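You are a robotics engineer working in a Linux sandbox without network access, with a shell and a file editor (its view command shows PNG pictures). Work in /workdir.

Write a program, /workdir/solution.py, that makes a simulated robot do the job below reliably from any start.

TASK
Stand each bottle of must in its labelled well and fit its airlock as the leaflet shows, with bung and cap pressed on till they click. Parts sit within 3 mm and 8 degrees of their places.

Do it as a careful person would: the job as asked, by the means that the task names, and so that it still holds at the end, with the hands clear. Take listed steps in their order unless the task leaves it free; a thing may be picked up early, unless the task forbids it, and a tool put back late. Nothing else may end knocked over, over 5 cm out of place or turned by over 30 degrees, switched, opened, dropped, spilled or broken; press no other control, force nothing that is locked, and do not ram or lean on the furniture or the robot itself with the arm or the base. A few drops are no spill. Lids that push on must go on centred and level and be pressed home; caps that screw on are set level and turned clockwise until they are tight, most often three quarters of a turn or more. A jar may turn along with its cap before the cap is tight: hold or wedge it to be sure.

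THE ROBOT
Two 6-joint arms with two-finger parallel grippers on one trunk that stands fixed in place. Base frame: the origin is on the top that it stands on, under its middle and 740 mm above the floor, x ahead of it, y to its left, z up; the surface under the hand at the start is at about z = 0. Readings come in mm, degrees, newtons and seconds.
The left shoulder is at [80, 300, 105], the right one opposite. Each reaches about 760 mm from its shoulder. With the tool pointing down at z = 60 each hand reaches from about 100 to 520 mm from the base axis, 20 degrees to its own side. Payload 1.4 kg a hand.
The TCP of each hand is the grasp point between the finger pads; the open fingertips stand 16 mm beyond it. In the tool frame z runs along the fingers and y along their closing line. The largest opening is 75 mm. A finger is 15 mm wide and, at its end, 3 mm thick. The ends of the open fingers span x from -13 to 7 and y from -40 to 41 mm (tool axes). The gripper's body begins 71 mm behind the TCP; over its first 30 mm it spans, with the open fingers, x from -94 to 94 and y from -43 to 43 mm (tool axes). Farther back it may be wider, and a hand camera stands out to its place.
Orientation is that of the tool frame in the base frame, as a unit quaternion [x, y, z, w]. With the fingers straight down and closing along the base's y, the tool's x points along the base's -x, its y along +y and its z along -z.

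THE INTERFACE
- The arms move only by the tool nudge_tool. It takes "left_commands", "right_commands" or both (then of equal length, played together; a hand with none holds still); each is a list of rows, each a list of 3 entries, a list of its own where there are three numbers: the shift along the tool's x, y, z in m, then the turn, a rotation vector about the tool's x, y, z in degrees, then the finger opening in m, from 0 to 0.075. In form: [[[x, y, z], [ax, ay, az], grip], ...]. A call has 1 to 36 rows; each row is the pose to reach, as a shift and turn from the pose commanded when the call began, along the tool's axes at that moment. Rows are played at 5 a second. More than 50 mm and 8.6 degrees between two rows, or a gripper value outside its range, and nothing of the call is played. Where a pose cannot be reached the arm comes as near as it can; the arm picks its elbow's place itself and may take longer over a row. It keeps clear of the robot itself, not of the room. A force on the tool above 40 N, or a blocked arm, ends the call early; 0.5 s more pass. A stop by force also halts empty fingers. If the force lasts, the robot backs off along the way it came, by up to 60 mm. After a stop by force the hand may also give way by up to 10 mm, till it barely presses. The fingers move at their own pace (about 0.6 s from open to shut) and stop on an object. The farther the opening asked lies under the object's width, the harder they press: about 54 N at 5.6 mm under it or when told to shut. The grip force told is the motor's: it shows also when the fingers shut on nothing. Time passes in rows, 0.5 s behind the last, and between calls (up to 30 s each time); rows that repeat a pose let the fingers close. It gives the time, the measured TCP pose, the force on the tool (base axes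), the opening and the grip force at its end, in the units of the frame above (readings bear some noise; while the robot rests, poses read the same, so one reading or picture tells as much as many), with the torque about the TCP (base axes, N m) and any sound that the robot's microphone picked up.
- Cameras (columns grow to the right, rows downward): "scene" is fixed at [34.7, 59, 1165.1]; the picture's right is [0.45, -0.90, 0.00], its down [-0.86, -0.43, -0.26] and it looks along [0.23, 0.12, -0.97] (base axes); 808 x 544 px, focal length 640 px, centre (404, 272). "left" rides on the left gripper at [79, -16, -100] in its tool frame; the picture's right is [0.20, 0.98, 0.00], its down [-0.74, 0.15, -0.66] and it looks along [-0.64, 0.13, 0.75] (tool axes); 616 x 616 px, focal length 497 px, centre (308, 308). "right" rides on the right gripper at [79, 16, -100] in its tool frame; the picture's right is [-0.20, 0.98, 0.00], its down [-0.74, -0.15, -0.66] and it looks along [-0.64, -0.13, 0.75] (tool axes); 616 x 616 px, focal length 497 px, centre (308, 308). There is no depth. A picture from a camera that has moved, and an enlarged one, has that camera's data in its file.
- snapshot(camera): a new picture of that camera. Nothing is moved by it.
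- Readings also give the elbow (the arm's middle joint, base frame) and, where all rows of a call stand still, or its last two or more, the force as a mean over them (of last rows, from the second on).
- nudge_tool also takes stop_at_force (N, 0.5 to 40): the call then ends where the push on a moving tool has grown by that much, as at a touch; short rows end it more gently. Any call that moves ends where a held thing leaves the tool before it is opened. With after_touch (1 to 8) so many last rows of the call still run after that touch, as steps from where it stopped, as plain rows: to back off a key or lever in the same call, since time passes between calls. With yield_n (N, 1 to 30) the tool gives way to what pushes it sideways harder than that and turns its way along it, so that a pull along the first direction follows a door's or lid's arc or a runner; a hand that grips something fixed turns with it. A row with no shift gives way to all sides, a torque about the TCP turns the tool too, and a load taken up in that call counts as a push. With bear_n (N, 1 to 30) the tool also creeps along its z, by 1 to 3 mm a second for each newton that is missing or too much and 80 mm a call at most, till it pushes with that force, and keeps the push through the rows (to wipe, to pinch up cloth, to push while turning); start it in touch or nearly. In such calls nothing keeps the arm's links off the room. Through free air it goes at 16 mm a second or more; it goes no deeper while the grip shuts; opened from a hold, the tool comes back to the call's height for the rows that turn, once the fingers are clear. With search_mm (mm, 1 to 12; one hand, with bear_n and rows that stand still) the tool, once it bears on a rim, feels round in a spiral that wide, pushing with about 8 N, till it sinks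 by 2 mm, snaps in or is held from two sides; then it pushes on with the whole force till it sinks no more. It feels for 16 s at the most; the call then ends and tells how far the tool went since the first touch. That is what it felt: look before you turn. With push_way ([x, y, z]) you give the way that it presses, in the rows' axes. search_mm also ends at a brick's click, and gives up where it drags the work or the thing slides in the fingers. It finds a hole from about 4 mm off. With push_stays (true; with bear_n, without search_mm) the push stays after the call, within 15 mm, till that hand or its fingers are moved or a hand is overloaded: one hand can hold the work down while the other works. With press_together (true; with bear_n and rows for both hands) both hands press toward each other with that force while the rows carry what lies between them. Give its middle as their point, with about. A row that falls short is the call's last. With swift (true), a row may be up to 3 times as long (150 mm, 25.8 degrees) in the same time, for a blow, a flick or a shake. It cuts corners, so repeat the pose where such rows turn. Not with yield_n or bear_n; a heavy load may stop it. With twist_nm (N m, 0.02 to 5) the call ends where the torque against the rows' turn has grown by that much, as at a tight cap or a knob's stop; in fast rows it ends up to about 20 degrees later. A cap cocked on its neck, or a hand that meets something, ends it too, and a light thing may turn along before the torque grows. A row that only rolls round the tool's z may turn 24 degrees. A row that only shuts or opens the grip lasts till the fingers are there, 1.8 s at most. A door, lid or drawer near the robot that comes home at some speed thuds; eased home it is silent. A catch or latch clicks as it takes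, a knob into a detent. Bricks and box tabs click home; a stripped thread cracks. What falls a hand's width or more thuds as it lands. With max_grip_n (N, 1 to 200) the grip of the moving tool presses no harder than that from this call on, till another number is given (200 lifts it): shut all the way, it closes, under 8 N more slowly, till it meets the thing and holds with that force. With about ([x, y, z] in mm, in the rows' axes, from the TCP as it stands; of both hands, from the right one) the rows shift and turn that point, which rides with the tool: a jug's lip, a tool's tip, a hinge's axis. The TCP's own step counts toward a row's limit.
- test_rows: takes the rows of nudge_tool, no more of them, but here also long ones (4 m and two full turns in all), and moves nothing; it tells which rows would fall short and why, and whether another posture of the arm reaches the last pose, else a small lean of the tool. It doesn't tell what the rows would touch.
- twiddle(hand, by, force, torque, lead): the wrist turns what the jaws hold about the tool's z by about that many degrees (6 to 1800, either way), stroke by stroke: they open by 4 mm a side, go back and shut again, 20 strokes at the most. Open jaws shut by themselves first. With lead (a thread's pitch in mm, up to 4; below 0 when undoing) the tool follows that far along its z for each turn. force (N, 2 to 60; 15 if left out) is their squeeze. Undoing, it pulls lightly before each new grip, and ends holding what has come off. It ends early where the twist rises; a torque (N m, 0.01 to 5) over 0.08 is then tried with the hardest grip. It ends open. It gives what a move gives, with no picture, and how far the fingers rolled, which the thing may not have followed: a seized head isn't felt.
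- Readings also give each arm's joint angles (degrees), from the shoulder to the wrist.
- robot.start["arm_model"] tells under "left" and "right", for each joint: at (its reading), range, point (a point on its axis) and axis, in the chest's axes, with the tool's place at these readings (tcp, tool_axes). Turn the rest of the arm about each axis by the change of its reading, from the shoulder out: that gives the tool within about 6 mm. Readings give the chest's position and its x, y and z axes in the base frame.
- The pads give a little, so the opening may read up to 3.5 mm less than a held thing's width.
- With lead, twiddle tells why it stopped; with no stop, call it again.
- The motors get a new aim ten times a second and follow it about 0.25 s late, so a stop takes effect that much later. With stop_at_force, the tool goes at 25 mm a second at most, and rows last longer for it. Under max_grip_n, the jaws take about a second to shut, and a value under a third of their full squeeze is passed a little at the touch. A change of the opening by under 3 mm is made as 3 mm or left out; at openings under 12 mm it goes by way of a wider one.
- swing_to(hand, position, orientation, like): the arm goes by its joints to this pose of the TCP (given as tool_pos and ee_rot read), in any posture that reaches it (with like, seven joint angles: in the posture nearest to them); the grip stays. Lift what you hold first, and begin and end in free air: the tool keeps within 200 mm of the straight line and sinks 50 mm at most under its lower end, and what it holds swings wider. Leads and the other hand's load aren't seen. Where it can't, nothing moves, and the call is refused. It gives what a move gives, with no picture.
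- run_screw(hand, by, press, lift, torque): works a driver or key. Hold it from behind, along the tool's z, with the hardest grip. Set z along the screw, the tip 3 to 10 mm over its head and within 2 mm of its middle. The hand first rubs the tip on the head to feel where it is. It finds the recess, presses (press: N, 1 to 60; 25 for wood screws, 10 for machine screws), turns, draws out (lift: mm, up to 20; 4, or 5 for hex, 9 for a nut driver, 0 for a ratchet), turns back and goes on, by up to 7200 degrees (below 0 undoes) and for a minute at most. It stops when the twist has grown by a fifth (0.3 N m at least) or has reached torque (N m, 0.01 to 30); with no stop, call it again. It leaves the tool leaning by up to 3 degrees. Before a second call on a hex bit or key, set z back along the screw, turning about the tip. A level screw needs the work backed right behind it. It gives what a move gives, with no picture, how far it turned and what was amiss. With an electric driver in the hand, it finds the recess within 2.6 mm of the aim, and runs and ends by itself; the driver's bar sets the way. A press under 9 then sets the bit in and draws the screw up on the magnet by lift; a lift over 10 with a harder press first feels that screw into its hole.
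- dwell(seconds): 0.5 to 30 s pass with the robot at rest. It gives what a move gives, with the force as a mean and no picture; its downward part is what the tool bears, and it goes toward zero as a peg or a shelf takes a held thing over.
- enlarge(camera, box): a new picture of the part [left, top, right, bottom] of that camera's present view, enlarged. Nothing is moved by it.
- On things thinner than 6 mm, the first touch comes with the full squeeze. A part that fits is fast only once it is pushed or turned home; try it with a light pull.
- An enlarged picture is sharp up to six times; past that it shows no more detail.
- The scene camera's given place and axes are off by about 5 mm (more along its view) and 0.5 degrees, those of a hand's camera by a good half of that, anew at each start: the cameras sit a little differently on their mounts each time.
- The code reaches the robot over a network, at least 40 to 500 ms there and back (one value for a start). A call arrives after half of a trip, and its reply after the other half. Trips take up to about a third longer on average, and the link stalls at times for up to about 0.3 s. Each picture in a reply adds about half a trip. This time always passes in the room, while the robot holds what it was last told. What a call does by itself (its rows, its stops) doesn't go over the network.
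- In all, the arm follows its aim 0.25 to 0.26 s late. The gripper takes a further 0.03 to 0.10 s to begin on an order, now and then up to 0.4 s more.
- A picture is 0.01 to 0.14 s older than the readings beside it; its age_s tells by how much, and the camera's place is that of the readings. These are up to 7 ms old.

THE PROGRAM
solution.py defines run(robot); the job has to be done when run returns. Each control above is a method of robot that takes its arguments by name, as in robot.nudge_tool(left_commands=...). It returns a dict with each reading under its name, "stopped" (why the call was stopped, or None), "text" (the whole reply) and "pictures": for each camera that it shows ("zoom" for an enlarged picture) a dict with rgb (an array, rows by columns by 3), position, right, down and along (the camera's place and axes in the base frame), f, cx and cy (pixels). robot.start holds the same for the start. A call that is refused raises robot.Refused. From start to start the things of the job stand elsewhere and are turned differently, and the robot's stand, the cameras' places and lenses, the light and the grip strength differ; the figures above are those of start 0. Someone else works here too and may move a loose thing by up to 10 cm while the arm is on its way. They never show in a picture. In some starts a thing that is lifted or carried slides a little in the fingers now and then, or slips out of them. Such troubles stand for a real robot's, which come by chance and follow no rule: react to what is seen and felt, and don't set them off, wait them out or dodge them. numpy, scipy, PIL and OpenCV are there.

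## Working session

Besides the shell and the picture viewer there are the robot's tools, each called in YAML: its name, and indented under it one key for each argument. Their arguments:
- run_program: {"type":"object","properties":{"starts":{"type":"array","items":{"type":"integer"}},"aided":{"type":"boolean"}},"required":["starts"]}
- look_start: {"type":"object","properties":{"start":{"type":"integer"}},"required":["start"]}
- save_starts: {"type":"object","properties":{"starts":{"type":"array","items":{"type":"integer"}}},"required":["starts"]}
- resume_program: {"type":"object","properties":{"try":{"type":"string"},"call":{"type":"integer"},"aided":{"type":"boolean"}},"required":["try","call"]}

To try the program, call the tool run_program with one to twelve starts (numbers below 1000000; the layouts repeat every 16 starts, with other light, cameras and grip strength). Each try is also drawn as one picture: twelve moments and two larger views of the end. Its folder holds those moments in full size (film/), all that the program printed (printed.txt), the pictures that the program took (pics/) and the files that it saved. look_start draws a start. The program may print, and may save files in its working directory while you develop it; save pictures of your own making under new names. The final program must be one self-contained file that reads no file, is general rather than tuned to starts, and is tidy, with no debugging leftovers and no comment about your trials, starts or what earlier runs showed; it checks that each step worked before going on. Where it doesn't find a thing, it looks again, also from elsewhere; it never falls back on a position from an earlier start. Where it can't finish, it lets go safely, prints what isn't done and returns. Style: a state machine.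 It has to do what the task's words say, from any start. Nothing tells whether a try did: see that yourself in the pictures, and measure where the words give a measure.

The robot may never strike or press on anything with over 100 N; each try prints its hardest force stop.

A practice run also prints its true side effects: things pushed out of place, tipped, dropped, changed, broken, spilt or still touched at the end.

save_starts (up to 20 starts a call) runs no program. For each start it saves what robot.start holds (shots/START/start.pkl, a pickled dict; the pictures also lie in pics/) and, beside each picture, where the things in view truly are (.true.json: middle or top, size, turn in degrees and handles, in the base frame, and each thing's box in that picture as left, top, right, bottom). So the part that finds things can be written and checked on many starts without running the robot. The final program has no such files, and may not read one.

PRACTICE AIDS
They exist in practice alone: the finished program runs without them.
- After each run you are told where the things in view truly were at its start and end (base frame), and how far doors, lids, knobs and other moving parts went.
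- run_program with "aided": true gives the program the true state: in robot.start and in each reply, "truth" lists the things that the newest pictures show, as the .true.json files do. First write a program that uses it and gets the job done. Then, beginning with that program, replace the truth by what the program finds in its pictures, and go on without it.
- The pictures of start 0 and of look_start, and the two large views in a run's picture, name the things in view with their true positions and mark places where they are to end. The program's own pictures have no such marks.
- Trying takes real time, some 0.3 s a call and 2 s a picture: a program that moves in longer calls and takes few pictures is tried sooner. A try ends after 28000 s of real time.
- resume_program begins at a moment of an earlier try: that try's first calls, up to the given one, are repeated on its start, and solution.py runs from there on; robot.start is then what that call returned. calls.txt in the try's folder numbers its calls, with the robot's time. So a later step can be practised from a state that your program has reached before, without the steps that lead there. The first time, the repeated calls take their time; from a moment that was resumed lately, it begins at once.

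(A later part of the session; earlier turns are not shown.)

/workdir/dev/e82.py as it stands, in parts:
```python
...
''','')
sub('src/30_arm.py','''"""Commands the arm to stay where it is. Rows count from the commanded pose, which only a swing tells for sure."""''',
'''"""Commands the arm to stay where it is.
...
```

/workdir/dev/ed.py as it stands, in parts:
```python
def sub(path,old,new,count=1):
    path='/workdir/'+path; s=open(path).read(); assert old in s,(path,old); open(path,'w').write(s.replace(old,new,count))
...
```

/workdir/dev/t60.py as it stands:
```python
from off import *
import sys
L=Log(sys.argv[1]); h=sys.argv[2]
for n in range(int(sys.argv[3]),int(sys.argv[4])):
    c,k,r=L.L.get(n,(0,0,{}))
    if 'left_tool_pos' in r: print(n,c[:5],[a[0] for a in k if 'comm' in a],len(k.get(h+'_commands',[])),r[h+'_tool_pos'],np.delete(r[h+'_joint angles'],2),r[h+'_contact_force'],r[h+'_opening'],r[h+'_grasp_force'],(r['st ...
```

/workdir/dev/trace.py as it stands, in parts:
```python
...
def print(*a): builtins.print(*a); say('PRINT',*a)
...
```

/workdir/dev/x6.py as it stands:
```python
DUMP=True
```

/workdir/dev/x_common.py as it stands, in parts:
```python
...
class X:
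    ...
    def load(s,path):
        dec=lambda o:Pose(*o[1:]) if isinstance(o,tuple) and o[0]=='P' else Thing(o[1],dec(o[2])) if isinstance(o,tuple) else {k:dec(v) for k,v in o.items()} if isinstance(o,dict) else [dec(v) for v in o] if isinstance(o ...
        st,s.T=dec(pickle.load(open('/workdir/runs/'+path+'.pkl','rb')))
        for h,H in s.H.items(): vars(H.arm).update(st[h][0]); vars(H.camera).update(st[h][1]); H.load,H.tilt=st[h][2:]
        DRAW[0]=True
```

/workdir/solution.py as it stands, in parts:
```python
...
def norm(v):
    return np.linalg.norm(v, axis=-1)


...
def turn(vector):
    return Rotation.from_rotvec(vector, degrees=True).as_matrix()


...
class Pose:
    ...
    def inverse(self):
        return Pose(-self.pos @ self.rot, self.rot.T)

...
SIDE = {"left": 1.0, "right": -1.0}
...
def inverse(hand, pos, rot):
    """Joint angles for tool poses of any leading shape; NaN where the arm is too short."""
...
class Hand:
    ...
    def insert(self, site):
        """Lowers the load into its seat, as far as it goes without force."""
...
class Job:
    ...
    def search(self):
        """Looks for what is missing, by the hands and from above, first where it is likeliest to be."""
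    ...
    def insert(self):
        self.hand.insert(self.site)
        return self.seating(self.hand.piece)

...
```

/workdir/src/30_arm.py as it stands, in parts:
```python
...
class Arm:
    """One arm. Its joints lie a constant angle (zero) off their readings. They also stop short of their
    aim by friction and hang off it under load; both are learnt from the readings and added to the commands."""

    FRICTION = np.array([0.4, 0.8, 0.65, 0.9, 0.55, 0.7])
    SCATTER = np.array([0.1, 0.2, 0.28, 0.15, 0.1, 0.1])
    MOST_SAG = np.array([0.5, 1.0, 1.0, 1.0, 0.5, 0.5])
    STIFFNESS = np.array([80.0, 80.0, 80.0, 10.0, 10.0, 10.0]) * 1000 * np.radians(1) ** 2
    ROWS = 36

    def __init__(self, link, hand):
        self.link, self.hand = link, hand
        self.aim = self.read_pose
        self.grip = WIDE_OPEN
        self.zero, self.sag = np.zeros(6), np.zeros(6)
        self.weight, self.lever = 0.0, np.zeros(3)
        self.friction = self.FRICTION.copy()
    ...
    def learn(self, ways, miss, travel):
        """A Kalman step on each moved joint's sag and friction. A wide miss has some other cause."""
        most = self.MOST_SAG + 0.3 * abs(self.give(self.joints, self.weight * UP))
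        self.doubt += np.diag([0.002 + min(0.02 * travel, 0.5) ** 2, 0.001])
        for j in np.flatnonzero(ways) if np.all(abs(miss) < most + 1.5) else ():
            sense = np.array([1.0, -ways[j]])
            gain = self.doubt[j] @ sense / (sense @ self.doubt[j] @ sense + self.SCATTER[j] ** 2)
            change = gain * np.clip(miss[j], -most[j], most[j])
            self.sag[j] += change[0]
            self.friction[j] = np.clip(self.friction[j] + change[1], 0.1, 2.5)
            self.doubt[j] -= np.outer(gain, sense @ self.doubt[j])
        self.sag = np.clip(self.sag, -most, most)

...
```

```bash
cd /workdir && export OMP_NUM_THREADS=1 OPENBLAS_NUM_THREADS=1 && PYTHONPATH=dev python3 - <<'EOF'
import pickle,numpy as np
_,L=pickle.load(open('runs/053_start194/log.pkl','rb')); L={n:(c,k,r) for n,c,k,r in L}
for n in (11,84,222,460,819):
    c,k,r=L[n]; print(n,len(k.get('right_commands',[])),r['stopped'][:60],r['right_tool_pos'],r['right_contact_force'])
EOF
awk -F'[][]' '$2>=540 && $2<=556' runs/048_start82/dev.txt | cut -c1-190 | head -14; python3 dev/t60.py 048_start82 left 544 557 | cut -c1-200
```

```text
11 26 stopped in row 26 (right hand): the arm was blocked; the com [310.9, -279.2, 748.6] [-0.1, 0.8, -0.6]
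84 36 stopped in row 36 (right hand): the arm was blocked; the com [364.1, -278.4, 726.3] [0.0, 0.2, -0.4]
222 28 stopped in row 28 (right hand): the arm was blocked; the com [360.6, -277.8, 727.2] [-0.5, -0.1, -0.5]
460 28 stopped in row 28 (right hand): the arm was blocked; the com [362.0, -275.3, 725.6] [0.6, -0.2, 0.4]
819 2 stopped in row 2 (right hand): the arm was blocked; the comm [353.4, -278.5, 732.3] [-0.8, -0.4, 0.1]
[542]     trim [-2.   2.2 -5.3]
[543]     fit CUP s0.96 v1.00 at [ 502.4 -101.7   41.6] lean [0.  0.7] moved 0.1 0.1
[546]     trim [0.1 0.2 0.3]
[547]     fit CUP s0.96 v1.00 at [ 502.  -101.9   41.1] lean [0.1 0.7] moved 0.6 0.1
[551]     trim [-1.2  0.1 -4.7]
[552]     fit CUP s0.93 v1.00 at [ 502.3 -101.7   41.2] lean [0.1 0.6] moved 0.4 0.1
[556]     trim [-3.3  4.  -8.7]
[556] PRINT Setback in fetch: the left hand does not get where it is sent
[556] STATE back_off t=1002
544 nudge ['l'] 5 [484.3, -75.1, 78.4] [ 38.   40.3  68.3  30.5  74.6 -13.3] [-3.1, 2.5, -1.7] 52.1 0.0  
545 nudge ['l'] 5 [484.3, -77.4, 79.8] [ 38.   40.3  68.3  29.9  74.  -13.3] [0.3, -0.7, -0.3] 52.1 0.1  
546 nudge ['l'] 5 [485.6, -77.2, 80.0] [ 38.1  40.3  68.3  29.7  74.5 -13.3] [2.1, -1.1, 0.8] 52.1 0.0  
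548 nudge ['l'] 8 [490.2, -95.8, 52.6] [ 39.3  46.4  63.4  29.7  75.1 -12.7] [-1.5, 1.0, 0.0] 52.1 0.1  
549 nudge ['l'] 5 [493.0, -95.1, 51.5] [ 39.5  46.3  63.8  28.8  76.4 -12.7] [3.4, -1.8, 1.0] 52.1 0.1  
550 nudge ['l'] 5 [494.6, -95.9, 53.1] [ 39.5  46.1  64.2  28.1  76.8 -12.7] [2.6, -2.3, -0.1] 52.1 0.0  
551 nudge ['l'] 5 [494.5, -95.1, 52.4] [ 39.6  46.   64.3  28.1  77.1 -12.7] [3.0, -2.3, -0.2] 52.1 0.1  
553 nudge ['l'] 5 [492.3, -92.2, 52.2] [ 39.   46.7  62.7  30.6  75.5 -12.6] [0.7, -0.1, 0.6] 52.1 0.1  
554 nudge ['l'] 5 [494.8, -94.7, 55.3] [ 39.1  46.5  62.9  29.5  75.5 -12.5] [2.6, -2.2, 0.8] 52.1 0.1  
555 nudge ['l'] 5 [494.4, -94.1, 51.0] [ 39.1  46.5  63.8  28.6  75.7 -12.5] [0.3, 0.3, -0.9] 52.1 0.0  
556 nudge ['l'] 5 [492.8, -91.1, 48.7] [ 39.1  46.1  64.8  28.6  76.  -12.5] [2.8, -1.9, -0.1] 52.1 0.1  
```

```bash
cd /workdir && export OMP_NUM_THREADS=1 OPENBLAS_NUM_THREADS=1 && cat > dev/t80.py <<'EOF'
import pickle,sys
sys.path.insert(0,'/workdir')
from solution import *
run,h=sys.argv[1:3]; a,b,every=map(int,sys.argv[3:6])
S,L=pickle.load(open(f'/workdir/runs/{run}/log.pkl','rb'))
P=lambda r:Pose(np.array(r[h+'_tool_pos']),Rotation.from_quat(r[h+'_ee_rot']).as_matrix())
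aim=P(S); acc=[]
for n,c,k,r in L:
    if c=='swing_to' and k['hand']==h: aim=Pose(np.array(k['position']),Rotation.from_quat(k['orientation']).as_matrix()); print(n,'swing')
    rows=k.get(h+'_commands')
    if not rows: continue
    aim=aim@Pose(np.array(rows[-1][0])*1000,turn(rows[-1][1]))
    if r.get('stopped'): print(n,r['stopped'][:60]); aim=P(r)
    if a<=n<=b:
        acc.append(inverse(h,P(r).pos,P(r).rot)-inverse(h,aim.pos,aim.rot))
        if len(acc)==every: print(n,P(r).pos.round(),'read-aim',np.nanmedian(acc,0).round(1),'aim q',inverse(h,aim.pos,aim.rot).round(1) if every==1 else ''); acc=[]
EOF
python3 dev/t80.py 048_start82 left 0 900 22; python3 dev/t80.py 048_start82 left 544 556 1 | grep read
```

```text
101 [282. 513. 138.] read-aim [ 0.4  0.2 -0.7  0.3 -0.3 -0.2] aim q 
133 [286.  42. 151.] read-aim [ 0.4  0.9  0.7  2.9 -0.1 -0.4] aim q 
169 [402.  84. 183.] read-aim [ 0.5  0.   0.1  0.7  0.  -0.3] aim q 
202 [269. 231. 151.] read-aim [ 0.5  0.5  0.7  3.1  0.2 -0.5] aim q 
236 [500. 278. 185.] read-aim [ 0.5 -0.2  0.2  0.5  0.4 -0.5] aim q 
267 [279. 138. 148.] read-aim [ 0.6  0.8  1.   3.2  0.1 -0.2] aim q 
347 [397. 286. 105.] read-aim [ 0.5 -0.   0.4  0.2  0.5 -0.4] aim q 
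379 [270. 231. 194.] read-aim [ 0.5  0.   0.   0.6  0.6 -0.3] aim q 
414 [397. 287.  36.] read-aim [ 0.6 -0.4 -0.   0.3  0.5 -0.2] aim q 
443 [274. 139. 172.] read-aim [0.7 0.1 0.2 0.4 0.5 0. ] aim q 
517 [ 125. -174.   90.] read-aim [ 0.7 -0.4  1.1 -0.4 -0.1  0.2] aim q 
549 [493. -95.  52.] read-aim [ 0.7 -0.4  1.1 -0.1  0.3 -0.2] aim q 
580 [494. -92.  52.] read-aim [ 0.6 -0.5  1.7 -0.3  0.2 -0.3] aim q 
612 [489. -93.  46.] read-aim [ 0.5 -0.6  1.9 -0.5  0.1 -0.1] aim q 
643 [403. -68.  50.] read-aim [ 0.5 -0.8  2.3 -0.7  0.4 -0.2] aim q 
671 [250. 198. 217.] read-aim [ 0.6 -0.5  1.2 -0.2  0.3 -0.1] aim q 
716 [303. -94.  77.] read-aim [ 1.1 -0.3  0.1  1.6  0.4  0.3] aim q 
744 [142.  32.  21.] read-aim [ 0.7 -0.6  1.1  0.1 -0.1  0.2] aim q 
777 [276. 146. 214.] read-aim [ 0.8 -0.4  0.9  0.1 -0.1  0.4] aim q 
805 [272. 136. 206.] read-aim [ 0.8 -0.6 -0.2  1.7  0.3  0.4] aim q 
839 [ 190. -206.   46.] read-aim [ 0.8 -0.9  0.5  0.2  0.2  0.4] aim q 
870 [386. 203.  38.] read-aim [ 0.6 -0.2  0.6  0.7  0.3 -0.3] aim q 
544 [484. -75.  78.] read-aim [ 0.4 -1.   2.4 -0.8  0.2 -0.4] aim q [ 37.6  41.3  65.9  31.3  74.4 -13. ]
545 [484. -77.  80.] read-aim [ 0.5 -0.6  1.1 -0.2  0.1 -0.2] aim q [ 37.6  40.8  67.2  30.1  74.  -13.1]
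546 [486. -77.  80.] read-aim [ 0.4 -0.5  0.9 -0.1  0.3 -0.4] aim q [ 37.6  40.8  67.3  30.   74.1 -13. ]
548 [490. -96.  53.] read-aim [ 0.8 -0.9  2.3 -0.7  0.2 -0.4] aim q [ 38.5  47.3  60.9  30.4  75.  -12.3]
549 [493. -95.  52.] read-aim [ 0.6 -0.5  1.6 -0.6  0.1 -0.4] aim q [ 38.9  46.8  62.3  29.4  76.3 -12.3]
550 [495. -96.  53.] read-aim [ 0.6 -0.2  1.  -0.6  0.  -0.3] aim q [ 39.   46.4  62.9  28.9  76.8 -12.3]
551 [494. -95.  52.] read-aim [ 0.5 -0.3  1.6 -1.  -0.1 -0.4] aim q [ 39.1  46.3  62.9  28.8  77.1 -12.3]
553 [492. -92.  52.] read-aim [ 0.6 -0.7  2.1 -0.4  0.3 -0.4] aim q [ 38.4  47.4  60.6  31.1  75.2 -12.2]
554 [495. -95.  55.] read-aim [ 0.5 -0.5  1.2 -0.4  0.1 -0.3] aim q [ 38.5  47.   61.6  30.   75.4 -12.2]
555 [494. -94.  51.] read-aim [ 0.5 -0.6  2.  -1.1  0.2 -0.4] aim q [ 38.6  47.   61.8  29.7  75.5 -12.1]
556 [493. -91.  49.] read-aim [ 0.4 -0.3  1.7 -0.1  0.3 -0.4] aim q [ 38.6  46.4  62.8  28.9  75.7 -12.2]
```

```bash
cd /workdir && export OMP_NUM_THREADS=1 OPENBLAS_NUM_THREADS=1 && cat > dev/t81.py <<'EOF'
import pickle,sys,glob,re
sys.path.insert(0,'/workdir')
from solution import *
for f in sorted(sum([glob.glob(f'/workdir/runs/{r}_*/log.pkl') for r in sys.argv[1:]],[]),key=lambda f:int(re.search(r'start(\d+)',f)[1])%16):
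    S,L=pickle.load(open(f,'rb')); out=f"{f.split('/')[-2][:3]} L{int(re.search(r'start(\d+)',f)[1])%16:2d}" if sys.version_info>=(3,12) else ''
    for h in SIDE:
        P=lambda r:Pose(np.array(r[h+'_tool_pos']),Rotation.from_quat(r[h+'_ee_rot']).as_matrix())
        aim=P(S); acc=[]
        for n,c,k,r in L:
            if c=='swing_to' and k['hand']==h: aim=Pose(np.array(k['position']),Rotation.from_quat(k['orientation']).as_matrix())
            rows=k.get(h+'_commands')
            if not rows: continue
            aim=aim@Pose(np.array(rows[-1][0])*1000,turn(rows[-1][1]))
            if r.get('stopped'): aim=P(r); continue
            if r[h+'_grasp_force']<2 and P(r).pos[2]<300 and len(rows)==5: acc.append(inverse(h,P(r).pos,P(r).rot)-inverse(h,aim.pos,aim.rot))
        A=np.array(acc)[:,:5]; lo,hi=np.nanpercentile(A,[8,92],axis=0)
        out+=' | '+' '.join('%4.1f'%v for v in np.where(-lo>hi,lo,hi))
    T=[norm(np.array(m.split(),float)) for m in re.findall(r'trim \[([^\]]*)\]',open(f[:-7]+'dev.txt').read())]
    print(out,'| trims>3mm %d/%d'%(sum(t>3 for t in T),len(T)))
EOF
sed -i "s/out=f\".*$/out=f.split('\/')[-2][:3]+' L%2d'%(int(re.search(r'start(\\\\d+)',f)[1])%16)/" dev/t81.py; python3 dev/t81.py 048 050 053
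```

```text
053 L 0 |  0.2 -0.7  0.8 -0.5  0.3 | -0.3 -0.3  0.4  0.3 -0.4 | trims>3mm 1/102
048 L 1 | -0.2 -0.5  0.6 -0.4 -0.3 |  0.3 -0.5  0.3  0.4  0.3 | trims>3mm 2/109
053 L 1 | -0.1 -0.9  0.6  0.4  0.2 |  0.3 -0.4  0.3  0.6  0.2 | trims>3mm 0/100
048 L 2 |  0.8 -0.9  2.3 -1.0  0.6 | -0.1 -0.6  1.5 -1.1  0.7 | trims>3mm 24/116
053 L 2 |  0.5 -1.0  1.0 -1.1  0.5 | -0.2 -0.5  0.5 -0.4  0.2 | trims>3mm 1/103
048 L 3 |  0.2 -0.3  0.3 -0.3  0.2 | -0.3 -0.5  0.3  0.4 -0.3 | trims>3mm 0/116
053 L 3 |  0.2 -0.4  0.3 -0.3 -0.2 |  0.3 -0.5  0.4  0.4 -0.2 | trims>3mm 3/99
053 L 4 | -0.2 -0.3 -0.2  0.4  0.2 | -0.2 -0.4  0.4  0.4 -0.3 | trims>3mm 0/90
053 L 5 |  0.2  0.5  1.1 -0.6  0.5 | -0.1 -0.7  0.3  0.7  0.2 | trims>3mm 4/103
053 L 6 |  0.2 -0.6  0.6  0.3  0.3 | -0.1 -0.4  0.5  0.5 -0.2 | trims>3mm 4/103
053 L 7 |  0.3 -0.5  0.5  0.3 -0.2 |  0.1 -0.7  0.5 -0.7 -0.2 | trims>3mm 2/106
050 L 8 | -0.2  0.5  0.4  0.5 -0.3 | -0.2 -0.7  0.4  0.4 -0.2 | trims>3mm 2/105
050 L 9 | -0.1 -0.4  0.4  0.4  0.3 |  0.3 -1.0  1.1 -0.6  0.3 | trims>3mm 0/11
050 L10 |  0.2 -0.6  0.5 -0.3  0.4 |  0.1 -0.6  0.4  0.4  0.1 | trims>3mm 1/98
048 L11 | -0.3 -0.4  0.5  0.6 -0.3 | -0.3  0.6  0.6 -0.3 -0.4 | trims>3mm 5/124
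050 L11 |  0.2 -0.5  0.6  0.4 -0.2 |  0.1 -0.5  0.5  0.5 -0.2 | trims>3mm 5/102
048 L12 |  0.2 -0.6  0.7 -0.3 -0.3 | -0.1 -1.0  0.6  0.4 -0.2 | trims>3mm 3/36
050 L12 | -0.3  0.4 -0.3  0.4 -0.2 |  0.2 -0.5  0.6  0.7 -0.3 | trims>3mm 4/107
050 L13 |  0.2  0.5  0.6  0.4  0.3 | -0.2 -0.7  0.4  0.5  0.3 | trims>3mm 2/106
048 L14 | -0.1 -0.4  0.5  0.3 -0.3 |  0.3 -0.5  0.4  0.3  0.3 | trims>3mm 0/42
050 L14 |  0.1 -0.2 -0.6  0.6  0.4 |  0.1 -0.4  0.5  0.5  0.2 | trims>3mm 0/19
050 L15 |  0.2 -0.7  0.3  0.5  0.3 | -0.1 -0.8  0.5  0.5 -0.3 | trims>3mm 2/105
```

```bash
cd /workdir && cp -r src src_bak_057 && cp /tmp/final_a.py dev/final_a_16of16.py && cd dev && cat > e83.py <<'EOF'
from ed import *
sub('src/30_arm.py','''    MOST_SAG = np.array([0.5, 1.0, 1.0, 1.0, 0.5, 0.5])
''','''    MOST_SAG = np.array([0.5, 1.0, 1.0, 1.0, 0.5, 0.5])
    DROOP = np.array([0.0, 0.0, 1.2, 0.0, 0.0, 0.0])
''')
sub('src/30_arm.py','''"""A Kalman step on each moved joint's sag and friction. A wide miss has some other cause."""''',
'''"""A Kalman step on each moved joint's sag and friction. A wide miss has some other cause.
        The elbow may droop farther: making up for that lifts the hand, so it cannot press on anything."""''')
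sub('src/30_arm.py','np.all(abs(miss) < most + 1.5)','np.all(abs(miss) < most + self.DROOP + 1.5)')
sub('src/30_arm.py','self.sag = np.clip(self.sag, -most, most)','self.sag = np.clip(self.sag, -most, most + self.DROOP)')
EOF
python3 e83.py && cd .. && python3 dev/build.py devlog.py trace.py x6.py && python3 -c "import ast;ast.parse(open('solution.py').read())" && echo built
```

```text
built
```

run_program:
  starts: [82,210]

```text
start 82: the program ran to its end; ended at 1525 s after 887 calls; force stops 0; side effects: none; picture: runs/060_start82/film.png
truly, at the start (base frame, mm): bottle holder middle [282.0, 137.0, 19.0], turned -85.0 degrees; plum must bottle middle [409.0, 84.0, 71.0], turned -105.0 degrees; airlock cup middle [501.0, -98.0, 40.0], turned -100.0 degrees; airlock bell middle [388.0, 196.0, 17.0], turned -169.0 degrees; grape must bottle middle [505.0, 281.0, 71.0], turned 120.0 degrees; airlock cup middle [425.0, -279.0, 32.0], turned -21.0 degrees; airlock bell middle [199.0, -212.0, 17.0], turned -9.0 degrees; quince must bottle middle [280.0, 513.0, 71.0], turned -130.0 degrees; airlock cup middle [128.0, -182.0, 32.0], turned -85.0 degrees; airlock bell middle [370.0, -92.0, 17.0], turned 77.0 degrees; rubber bung middle [110.0, 136.0, 14.0], turned 142.0 degrees; airlock cap middle [226.0, -56.0, 12.0], turned -53.0 degrees; rubber bung middle [303.0, 363.0, 14.0], turned 87.0 degrees; airlock cap middle [394.0, -383.0, 12.0], turned 117.0 degrees; rubber bung middle [408.0, 284.0, 14.0], turned -107.0 degrees; airlock cap middle [216.0, -345.0, 12.0], turned -65.0 degrees
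truly, at the end (base frame, mm): bottle holder middle [282.0, 137.0, 19.0], turned -85.0 degrees; plum must bottle middle [276.0, 233.0, 81.0], turned -90.0 degrees; grape must bottle middle [282.0, 138.0, 81.0], turned 81.0 degrees; airlock cup middle [282.0, 138.0, 176.0], turned -15.0 degrees; quince must bottle middle [291.0, 43.0, 81.0], turned 143.0 degrees; airlock cup middle [276.0, 233.0, 176.0], turned 23.0 degrees; airlock cap middle [276.0, 233.0, 204.0], turned -77.0 degrees; rubber bung middle [282.0, 138.0, 150.0], turned 66.0 degrees; airlock cap middle [292.0, 43.0, 204.0], turned -170.0 degrees; rubber bung middle [276.0, 233.0, 150.0], turned -102.0 degrees; airlock cap middle [282.0, 138.0, 204.0], turned 56.0 degrees
Setback in fetch: the cup is not to be seen where it should be
All three airlocks are fitted.

start 210: the program ran to its end; ended at 2085 s after 1018 calls; force stops 0; side effects: none; picture: runs/060_start210/film.png
truly, at the start (base frame, mm): bottle holder middle [282.0, 137.0, 19.0], turned -85.0 degrees; plum must bottle middle [409.0, 84.0, 71.0], turned -105.0 degrees; airlock cup middle [501.0, -98.0, 40.0], turned -100.0 degrees; airlock bell middle [388.0, 196.0, 17.0], turned -169.0 degrees; grape must bottle middle [505.0, 281.0, 71.0], turned 120.0 degrees; airlock cup middle [425.0, -279.0, 32.0], turned -21.0 degrees; airlock bell middle [199.0, -212.0, 17.0], turned -9.0 degrees; quince must bottle middle [280.0, 513.0, 71.0], turned -130.0 degrees; airlock cup middle [128.0, -182.0, 32.0], turned -85.0 degrees; airlock bell middle [370.0, -92.0, 17.0], turned 77.0 degrees; rubber bung middle [110.0, 136.0, 14.0], turned 142.0 degrees; airlock cap middle [226.0, -56.0, 12.0], turned -53.0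 degrees; rubber bung middle [303.0, 363.0, 14.0], turned 87.0 degrees; airlock cap middle [394.0, -383.0, 12.0], turned 117.0 degrees; rubber bung middle [408.0, 284.0, 14.0], turned -107.0 degrees; airlock cap middle [216.0, -345.0, 12.0], turned -65.0 degrees
truly, at the end (base frame, mm): bottle holder middle [282.0, 137.0, 19.0], turned -85.0 degrees; plum must bottle middle [272.0, 231.0, 81.0], turned -91.0 degrees; airlock cup middle [280.0, 137.0, 176.0], turned -116.0 degrees; grape must bottle middle [280.0, 136.0, 81.0], turned 90.0 degrees; airlock cup middle [291.0, 42.0, 176.0], turned 22.0 degrees; quince must bottle middle [291.0, 42.0, 81.0], turned 146.0 degrees; rubber bung middle [280.0, 136.0, 150.0], turned 113.0 degrees; airlock cap middle [272.0, 231.0, 204.0], turned -73.0 degrees; rubber bung middle [291.0, 42.0, 150.0], turned 16.0 degrees; airlock cap middle [291.0, 42.0, 204.0], turned -174.0 degrees; airlock cap middle [280.0, 137.0, 204.0], turned 40.0 degrees
Setback in fetch: the bung is not to be seen where it should be
Setback in fetch: the bung is not to be seen where it should be
Setback in fetch: the left hand does not get where it is sent
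All three airlocks are fitted.
```

```bash
cd /workdir; export OMP_NUM_THREADS=1 OPENBLAS_NUM_THREADS=1; ls runs | tail -5; python3 dev/t81.py 060; grep PRINT runs/060_start210/dev.txt | head -60; cat dev/e83.py
```

```text
057_start215
058_start210
059_start210
060_start210
060_start82
060 L 2 | -0.8 -0.6  1.8  1.0 -0.8 | -0.1 -0.5  0.4  0.5  0.4 | trims>3mm 0/100
060 L 2 | -1.5 -1.4  2.3 -1.3 -0.8 |  0.1 -0.5  0.3  0.5 -0.2 | trims>3mm 17/121
[323] PRINT Setback in fetch: the bung is not to be seen where it should be
[409] PRINT Setback in fetch: the bung is not to be seen where it should be
[579] PRINT Setback in fetch: the left hand does not get where it is sent
[1018] PRINT All three airlocks are fitted.
from ed import *
sub('src/30_arm.py','''    MOST_SAG = np.array([0.5, 1.0, 1.0, 1.0, 0.5, 0.5])
''','''    MOST_SAG = np.array([0.5, 1.0, 1.0, 1.0, 0.5, 0.5])
    DROOP = np.array([0.0, 0.0, 1.2, 0.0, 0.0, 0.0])
''')
sub('src/30_arm.py','''"""A Kalman step on each moved joint's sag and friction. A wide miss has some other cause."""''',
'''"""A Kalman step on each moved joint's sag and friction. A wide miss has some other cause.
        The elbow may droop farther: making up for that lifts the hand, so it cannot press on anything."""''')
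sub('src/30_arm.py','np.all(abs(miss) < most + 1.5)','np.all(abs(miss) < most + self.DROOP + 1.5)')
sub('src/30_arm.py','self.sag = np.clip(self.sag, -most, most)','self.sag = np.clip(self.sag, -most, most + self.DROOP)')
```

```bash
cd /workdir; cat src/30_arm.py
```

```text
# ---------------------------------------------------------------------------------------------
# Moving the arms
# ---------------------------------------------------------------------------------------------

class Setback(Exception):
    """A step did not work out; the job looks again and takes it up anew."""


class NoWay(Setback):
    """No route was found; nothing has moved."""


class Link:
    """The robot's controls, with the latest readings kept."""

    def __init__(self, robot):
        self.robot = robot
        self.readings = robot.start
        self.clicks = 0

    def call(self, control, **arguments):
        try:
            reply = getattr(self.robot, control)(**arguments)
        except self.robot.Refused as refusal:
            raise Setback(f"{control} was refused: {refusal}") from refusal
        if "left_tool_pos" in reply:
            self.readings = reply
        self.clicks += any(sound in str(reply.get("heard")) for sound in ("snap", "click"))
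        return reply

    def picture(self, camera, box=None):
        if box is None:
            return self.call("snapshot", camera=camera)["pictures"][camera]
        return self.call("enlarge", camera=camera, box=[int(b) for b in box])["pictures"]["zoom"]


class Arm:
    """One arm. Its joints lie a constant angle (zero) off their readings. They also stop short of their
    aim by friction and hang off it under load; both are learnt from the readings and added to the commands."""

    FRICTION = np.array([0.4, 0.8, 0.65, 0.9, 0.55, 0.7])
    SCATTER = np.array([0.1, 0.2, 0.28, 0.15, 0.1, 0.1])
    MOST_SAG = np.array([0.5, 1.0, 1.0, 1.0, 0.5, 0.5])
    DROOP = np.array([0.0, 0.0, 1.2, 0.0, 0.0, 0.0])
    STIFFNESS = np.array([80.0, 80.0, 80.0, 10.0, 10.0, 10.0]) * 1000 * np.radians(1) ** 2
    ROWS = 36

    def __init__(self, link, hand):
        self.link, self.hand = link, hand
        self.aim = self.read_pose
        self.grip = WIDE_OPEN
        self.zero, self.sag = np.zeros(6), np.zeros(6)
        self.weight, self.lever = 0.0, np.zeros(3)
        self.friction = self.FRICTION.copy()
        self.doubt = np.tile(np.diag([0.5, 0.04]), (6, 1, 1))

    def reading(self, name):
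        return self.link.readings[f"{self.hand}_{name}"]

    @property
    def read_pose(self):
        return Pose(np.array(self.reading("tool_pos")), Rotation.from_quat(self.reading("ee_rot")).as_matrix())

    @property
    def read_joints(self):
        coarse = np.delete(self.reading("joint angles"), 2)
        fine = self.solve(self.read_pose)
        return fine if np.all(abs(fine - coarse) < 0.4) else coarse

    @property
    def pose(self):
        return correction(self.hand, self.read_joints, self.zero) @ self.read_pose

    @property
    def joints(self):
        q = self.solve(self.pose)
        return q if np.isfinite(q).all() else self.read_joints + self.zero

    @property
    def opening(self):
        return self.reading("opening")

    def solve(self, pose):
        return inverse(self.hand, pose.pos, pose.rot)

    def as_read(self, q):
        """The readings that go with true joint angles."""
        return self.solve(forward(self.hand, q).shifted(drift(self.hand, self.zero))) - self.zero

    def slack(self, q):
        return np.minimum(joint_room(q), joint_room(self.as_read(q)))

    def wrist_room(self, q):
        return np.nan_to_num(np.minimum(wrist_offset(self.hand, q), wrist_offset(self.hand, self.as_read(q))))

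    def usable(self, q, slack=3.0):
        return (self.slack(q) > slack) & (self.wrist_room(q) > 48)

    def rows(self, start, poses):
        steps = [start.inverse() @ pose for pose in poses]
        return {f"{self.hand}_commands":
                [[(step.pos / 1000).tolist(), turn_vector(step.rot).tolist(), self.grip / 1000] for step in steps]}

    def play(self, poses, **options):
        """Commands the poses in turn; raises if the arm is stopped short of the last."""
        path, last = [], self.aim
        for pose in poses:
            distance, angle = last.apart(pose)
            count = int(max(distance / 45, angle / 8)) + 1
            path += [last.towards(pose, (k + 1) / count) for k in range(count)]
            last = pose
        for first in range(0, len(path), self.ROWS):
            chunk = path[first:first + self.ROWS]
            reply = self.link.call("nudge_tool", **self.rows(self.aim, chunk), **options)
            self.aim = chunk[-1]
            if reply["stopped"] or "out of reach" in reply["text"]:
                self.rest()
                if "blocked" not in str(reply["stopped"]) or self.aim.apart(path[-1])[0] > 20:
                    raise Setback(f"the {self.hand} arm was stopped: {reply['stopped'] or 'out of reach'}")
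                return

    def rest(self):
        """Commands the arm to stay where it is.
        Rows count from the commanded pose, which only a swing tells for sure."""
        self.aim = self.command(self.joints)
        with suppress(Setback):
            self.link.call("swing_to", hand=self.hand, position=self.aim.pos.tolist(),
                           orientation=Rotation.from_matrix(self.aim.rot).as_quat().tolist(),
                           like=self.reading("joint angles"))

    def hold(self, rows=3, **options):
        self.play([self.aim] * rows, **options)

    def set_grip(self, opening, **options):
        self.grip = float(np.clip(opening, 0.0, WIDE_OPEN))
        self.hold(2, **options)

    def carry(self, weight):
        """Bears this weight (N) from the next command on."""
        self.doubt[1:4, 0, 0] += 0.2 * abs(weight - self.weight)
        self.sag *= abs(weight - self.weight) < 1.0
        self.weight = weight

    def give(self, q, force):
        """How far the joints yield to a force on the thing in the hand."""
        slopes = jacobian(self.hand, q)
        moment = np.cross(forward(self.hand, q).rot @ self.lever, force)
        return (force @ slopes[:3] + moment @ np.radians(slopes[3:])) / self.STIFFNESS

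    def lag(self, q, weight):
        """How far the tool at q lies from its command under a weight; at about 60 mm the robot takes it for blocked."""
        return forward(self.hand, self.as_read(q) + self.give(q, weight * UP)).apart(forward(self.hand, q))[0]

    def command(self, q, resistance=0.0):
        """The pose to ask for so that the joints rest at q while the thing in the hand meets a resistance (N)."""
        aim = self.as_read(q) - self.sag - self.give(q, resistance - self.weight * UP)
        if np.isnan(aim).any():
            raise Setback(f"the {self.hand} arm cannot reach there")
        return forward(self.hand, np.clip(aim, *LIMITS.T))

    def follow(self, path, free=True):
        """Takes the joints through the rows of path, each pushed past its friction.
        free: nothing is touched on the way, so that the miss at its end may be learnt from."""
        path = np.asarray(path)
        start = self.joints
        steps = np.diff(np.vstack([start, path]), axis=0)
        ways = np.zeros_like(steps)
        for k, step in enumerate(steps):
            ways[k] = np.where(abs(step) > 0.02, np.sign(step), ways[k - 1] if k else 0.0)
        ways *= abs(path - start).max(0) > 0.06
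        aims = list(path + ways * self.friction)
        aims += [aims[-1]] * 3 + [path[-1]]
        self.play([self.command(q) for q in aims])
        if free:
            self.learn(ways[-1], self.joints - path[-1], abs(steps).sum(0).max())

    def learn(self, ways, miss, travel):
        """A Kalman step on each moved joint's sag and friction. A wide miss has some other cause.
        The elbow may droop farther: making up for that lifts the hand, so it cannot press on anything."""
        most = self.MOST_SAG + 0.3 * abs(self.give(self.joints, self.weight * UP))
        self.doubt += np.diag([0.002 + min(0.02 * travel, 0.5) ** 2, 0.001])
        for j in np.flatnonzero(ways) if np.all(abs(miss) < most + self.DROOP + 1.5) else ():
            sense = np.array([1.0, -ways[j]])
            gain = self.doubt[j] @ sense / (sense @ self.doubt[j] @ sense + self.SCATTER[j] ** 2)
            change = gain * np.clip(miss[j], -most[j], most[j])
            self.sag[j] += change[0]
            self.friction[j] = np.clip(self.friction[j] + change[1], 0.1, 2.5)
            self.doubt[j] -= np.outer(gain, sense @ self.doubt[j])
        self.sag = np.clip(self.sag, -most, most + self.DROOP)

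    def line(self, goal, step=12.0):
        """Joint rows for a straight move of the tool that eases in and out."""
        here = self.pose
        distance, angle = here.apart(goal)
        count = int(1.3 * max(distance / step, 4 * angle / step)) + 1
        shares = 0.5 - 0.5 * np.cos(np.pi * np.arange(1, count + 1) / count)
        return np.array([self.solve(here.towards(goal, share)) for share in shares])

    def can_glide(self, goal):
        return self.slack(self.line(goal)).min() >= min(self.slack(self.joints), 0.0) - 3.0

    def glide(self, goal, step=12.0, free=True):
        if not self.can_glide(goal):
            raise Setback(f"the {self.hand} arm cannot reach along that line")
        self.follow(self.line(goal, step), free)

    def trim(self, point, goal, free=True):
        """Brings a point of the tool closer to goal. Each joint that moves adds its own scatter, so as
        few of them move as will do."""
        weights = np.array([1.0, 1.0, 0.35, 0.4, 0.4, 0.2])
        for _ in range(3):
            q, tool = self.joints, self.pose
            slopes = jacobian(self.hand, q)
            slopes[:3] += np.cross(np.radians(slopes[3:]).T, tool.rot @ point).T
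            slopes, miss = weights[:, None] * slopes, weights * np.append(goal - tool.apply(point), np.zeros(3))
            best, change = miss @ miss - 0.15, None
            for size in (1, 2, 3):
                for moved in map(list, itertools.combinations(range(5), size)):
                    step = np.zeros(6)
                    step[moved] = np.linalg.lstsq(slopes[:, moved], miss, rcond=None)[0]
                    scatter = np.square(slopes[:, moved] * self.SCATTER[moved]).sum() / 2
                    left = np.square(slopes @ step - miss).sum() + scatter
                    if left < best and self.slack(q + step) > -0.5:
                        best, change = left, step
            if change is None:
                return
            self.follow([q + change], free)

    def bear(self, q, resistance=0.0):
        self.play([self.command(q, resistance)] * 4)

    def stroke(self, q, way, force):
        """One push with this force (N) against a resistance from way, which builds up and eases off again."""
        ramp = list(np.linspace(8.0, force, int((force - 8) / 3.2) + 2))
        self.play([self.command(q, share * way) for share in ramp + [force] * 4 + ramp[::-1] + ramp[:1]])
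```

```bash
cd /workdir; export OMP_NUM_THREADS=1 OPENBLAS_NUM_THREADS=1; cat dev/t80.py; grep -n "does not get where" -B40 -A12 src/*.py | head -120; sed -n 1,400p runs/060_start210/dev.txt | grep -n "^\[5[4-8]" | head -80
```

```text
import pickle,sys
sys.path.insert(0,'/workdir')
from solution import *
run,h=sys.argv[1:3]; a,b,every=map(int,sys.argv[3:6])
S,L=pickle.load(open(f'/workdir/runs/{run}/log.pkl','rb'))
P=lambda r:Pose(np.array(r[h+'_tool_pos']),Rotation.from_quat(r[h+'_ee_rot']).as_matrix())
aim=P(S); acc=[]
for n,c,k,r in L:
    if c=='swing_to' and k['hand']==h: aim=Pose(np.array(k['position']),Rotation.from_quat(k['orientation']).as_matrix()); print(n,'swing')
    rows=k.get(h+'_commands')
    if not rows: continue
    aim=aim@Pose(np.array(rows[-1][0])*1000,turn(rows[-1][1]))
    if r.get('stopped'): print(n,r['stopped'][:60]); aim=P(r)
    if a<=n<=b:
        acc.append(inverse(h,P(r).pos,P(r).rot)-inverse(h,aim.pos,aim.rot))
        if len(acc)==every: print(n,P(r).pos.round(),'read-aim',np.nanmedian(acc,0).round(1),'aim q',inverse(h,aim.pos,aim.rot).round(1) if every==1 else ''); acc=[]
src/80_hand.py-121-        self.load = self.piece = None
src/80_hand.py-122-
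src/80_hand.py-123-    def balls(self):
src/80_hand.py-124-        balls = hand_balls(self.side, max(self.arm.opening, self.arm.grip))
src/80_hand.py-125-        return balls if self.load is None else np.vstack([balls, balls_of(self.load.shape, self.load.pose)])
src/80_hand.py-126-
src/80_hand.py-127-    def body(self, every=3):
src/80_hand.py-128-        """Balls that cover the arm and its load; every thins the hand's out."""
src/80_hand.py-129-        balls = [arm_balls(self.side, self.arm.joints, every)]
src/80_hand.py-130-        if self.load is not None:
src/80_hand.py-131-            balls.append(balls_of(self.load.shape, self.arm.pose @ self.load.pose))
src/80_hand.py-132-        return np.vstack(balls)
src/80_hand.py-133-
src/80_hand.py-134-    def travel(self, room, goal):
src/80_hand.py-135-        """Goes through free air to joint angles."""
src/80_hand.py-136-        if np.isnan(goal).any():
src/80_hand.py-137-            raise Setback(f"the {self.side} arm cannot reach there")
src/80_hand.py-138-        if abs(goal - self.arm.joints).max() < 1.5:
src/80_hand.py-139-            return
src/80_hand.py-140-        full = self.load is not None and self.load.shape is BOTTLE
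src/80_hand.py-141-        upright = self.load.pose.axis if full and (self.arm.pose @ self.load.pose).axis[2] > UPRIGHT else None
src/80_hand.py-142-        for widest, widening in TRANSIT_GAPS:
src/80_hand.py-143-            corners = route(room, self.arm.joints, goal, self.balls(), upright, widest, widening)
src/80_hand.py-144-            if corners is not None:
src/80_hand.py-145-                return self.arm.follow(timed(corners, (4.0 if full else 6.0) * min(widest / 24, 1.0)))
src/80_hand.py-146-        raise NoWay(f"no free way for the {self.side} arm")
src/80_hand.py-147-
src/80_hand.py-148-    def reachable(self, tool, centre):
src/80_hand.py-149-        """The tool's pose, pitched a little about centre if a joint would otherwise pass its limit."""
src/80_hand.py-150-        options = [tool.turned(turn(angle * tool.rot[:, 1]), centre) for angle in (0, 1.5, -1.5, 3, -3, 5, -5, 7, -7)]
src/80_hand.py-151-        return next((option for option in options if self.arm.slack(self.arm.solve(option)) > 0.5), tool)
src/80_hand.py-152-
src/80_hand.py-153-    def steer(self, tool, point, step, free=True):
src/80_hand.py-154-        """Goes to a pose, with most care for one point (in tool axes)."""
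src/80_hand.py-155-        goal = tool.apply(point)
src/80_hand.py-156-        tool = self.reachable(tool, goal)
src/80_hand.py-157-        if norm(self.arm.pose.apply(point) - goal) > 4.0 or self.arm.pose.apart(tool)[1] > 2.0:
src/80_hand.py-158-            self.arm.glide(tool, step, free)
src/80_hand.py-159-        self.arm.trim(point, goal, free)
src/80_hand.py-160-        if free and norm(self.arm.pose.apply(point) - goal) > 10.0:
src/80_hand.py:161:            raise Setback(f"the {self.side} hand does not get where it is sent")
src/80_hand.py-162-
src/80_hand.py-163-    def withdraw(self, distance):
src/80_hand.py-164-        """Draws the fingers back along their length, or as near to that as the joints allow."""
src/80_hand.py-165-        here = self.arm.pose
src/80_hand.py-166-        goals = [self.reachable(goal, goal.pos) for share, up in ((1.0, 0.0), (0.7, 0.5), (0.5, 0.0), (0.0, 0.6))
src/80_hand.py-167-                 for goal in [backed(here, share * distance).shifted(up * distance * UP)]]
src/80_hand.py-168-        goal = next(filter(self.arm.can_glide, goals), None)
src/80_hand.py-169-        if goal is not None:
src/80_hand.py-170-            self.arm.glide(goal)
src/80_hand.py-171-
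src/80_hand.py-172-    def rise(self, shift, free=True):
src/80_hand.py-173-        """Returns how far the hand has stayed behind."""
```

```bash
cd /workdir; export OMP_NUM_THREADS=1 OPENBLAS_NUM_THREADS=1; awk -F'[][]' '$2>=555 && $2<=590' runs/060_start210/dev.txt | cut -c1-220 | head -70; python3 dev/t80.py 060_start210 left 550 590 1
```

```text
[556]     trim [-0.1  0.3 -2.3]
[557]     fit ~CUP s0.94 v0.70 at [295.7  39.  199.7] lean [ 0.1 -0.5] moved 0.1 0.1
[557]     fit BUNG s0.91 v0.67 at [295.7  39.4 154.8] lean [-0.  -0.5] moved 0.4 0.3
[557]   measure [-0.05 -0.03  8.87] opening 32.9
[559]   push 5.0 [-0.4, 0.2, 3.3] 32.9
[560]     fit ~CUP s0.95 v0.70 at [296.2  38.8 190.5] lean [-0.2 -0.3] moved 0.0 0.1
[560]     fit BUNG s0.91 v0.40 at [296.   38.5 154.2] lean [-0. -0.] moved 1.1 0.4
[560]   measure [0.38 0.54 0.36] opening 32.9
[560] STATE release t=1170
[561]   push 1.0 [-0.6, -1.2, -1.3] 32.9
[564] STATE verify t=1179
[565]     fit ~CUP s0.95 v1.00 at [295.4  39.3 190.7] lean [-0.4 -0.8] moved 1.1 0.9
[565]     fit BUNG s0.85 v0.39 at [295.3  39.5 154.3] lean [-0.  -0.5] moved 1.2 0.4
[565]   INSPECT cup [0.34 0.25 0.38]  ang 0.6 True
[566] STATE choose t=1183
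[571]   map +  - cup(430,-285) missing []
[571]   MOVE cup [ 509. -106.   32.] left tilt 42 cost 3.6+0.8 -> grape [285. 135. 144.]
[571] STATE fetch t=1183
[572]    text: stopped in row 28 (right hand): the arm was blocked; the commanded pose is now the measured one ['stopped in row 28 (right hand): the arm was blocked; the commanded pose is now the measured one']
[575]     fit CUP s0.75 v1.00 at [506.5 -99.5  41.2] lean [-0.2  1. ] moved 11.6 1.1
[575]   FOUND cup [-2.8  6.4  9.2] lean [-0.2  1. ] blur 3.6
[579]     trim [ -6.3   4.3 -18.1]
[579] PRINT Setback in fetch: the left hand does not get where it is sent
[579] STATE back_off t=1212
[582] STATE choose t=1223
[587]   map +  -  missing []
[587]   MOVE cup [ 509. -106.   32.] right tilt 42 cost 3.7+0.8 -> grape [285. 135. 144.]
[587] STATE fetch t=1223
[590]     fit CUP s0.71 v1.00 at [503.5 -97.2  40.9] lean [-0.2 -0.7] moved 13.7 0.7
[590]   FOUND cup [-5.8  8.7  8.9] lean [-0.2 -0.7] blur 3.6
4 swing
566 [226. 284. 649.] read-aim [-3.8 -0.7  0.5  0.9 -1.3  3.3] aim q [ -6.7 -44.3 109.3 -42.4  80.1  15.2]
574 [464. -57. 104.] read-aim [ 0.3 -2.8  5.5 -2.5 -0.7  0.8] aim q [ 37.3  35.4  69.6  33.6  74.8 -14. ]
576 [479. -78.  77.] read-aim [ 0.5 -2.7  5.2 -2.3  0.1  1.1] aim q [ 38.1  41.5  66.5  29.5  74.8 -13. ]
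577 [485. -78.  70.] read-aim [-0.1 -0.9  3.6 -2.1 -0.4  0.3] aim q [ 38.8  39.6  70.5  25.4  77.5 -11.8]
578 [482. -74.  62.] read-aim [-0.3 -0.3  3.4 -0.7 -0.4  0.4] aim q [ 39.   38.5  73.   22.7  78.3 -11.3]
579 [480. -72.  61.] read-aim [-0.1 -0.4  4.8 -2.3 -0.1  0.4] aim q [ 39.   38.5  71.7  25.1  78.4 -10.8]
580 [480. -72.  61.] read-aim [-0.2 -0.5  4.8 -2.4 -0.3  0.3] aim q [ 39.   38.5  71.7  25.1  78.4 -10.8]
581 [480. -72.  61.] read-aim [-0.2 -0.5  4.8 -2.4 -0.3  0.3] aim q [ 39.   38.5  71.7  25.1  78.4 -10.8]
582 [221. 284. 653.] read-aim [-3.7 -0.7  0.5  0.7 -0.6  3.4] aim q [ -6.7 -44.8 108.4 -40.9  79.9  15.2]
588 [223. 284. 651.] read-aim [-3.6 -0.5  0.6  0.7 -0.9  2.6] aim q [ -6.7 -44.8 108.4 -40.9  79.9  15.2]
```

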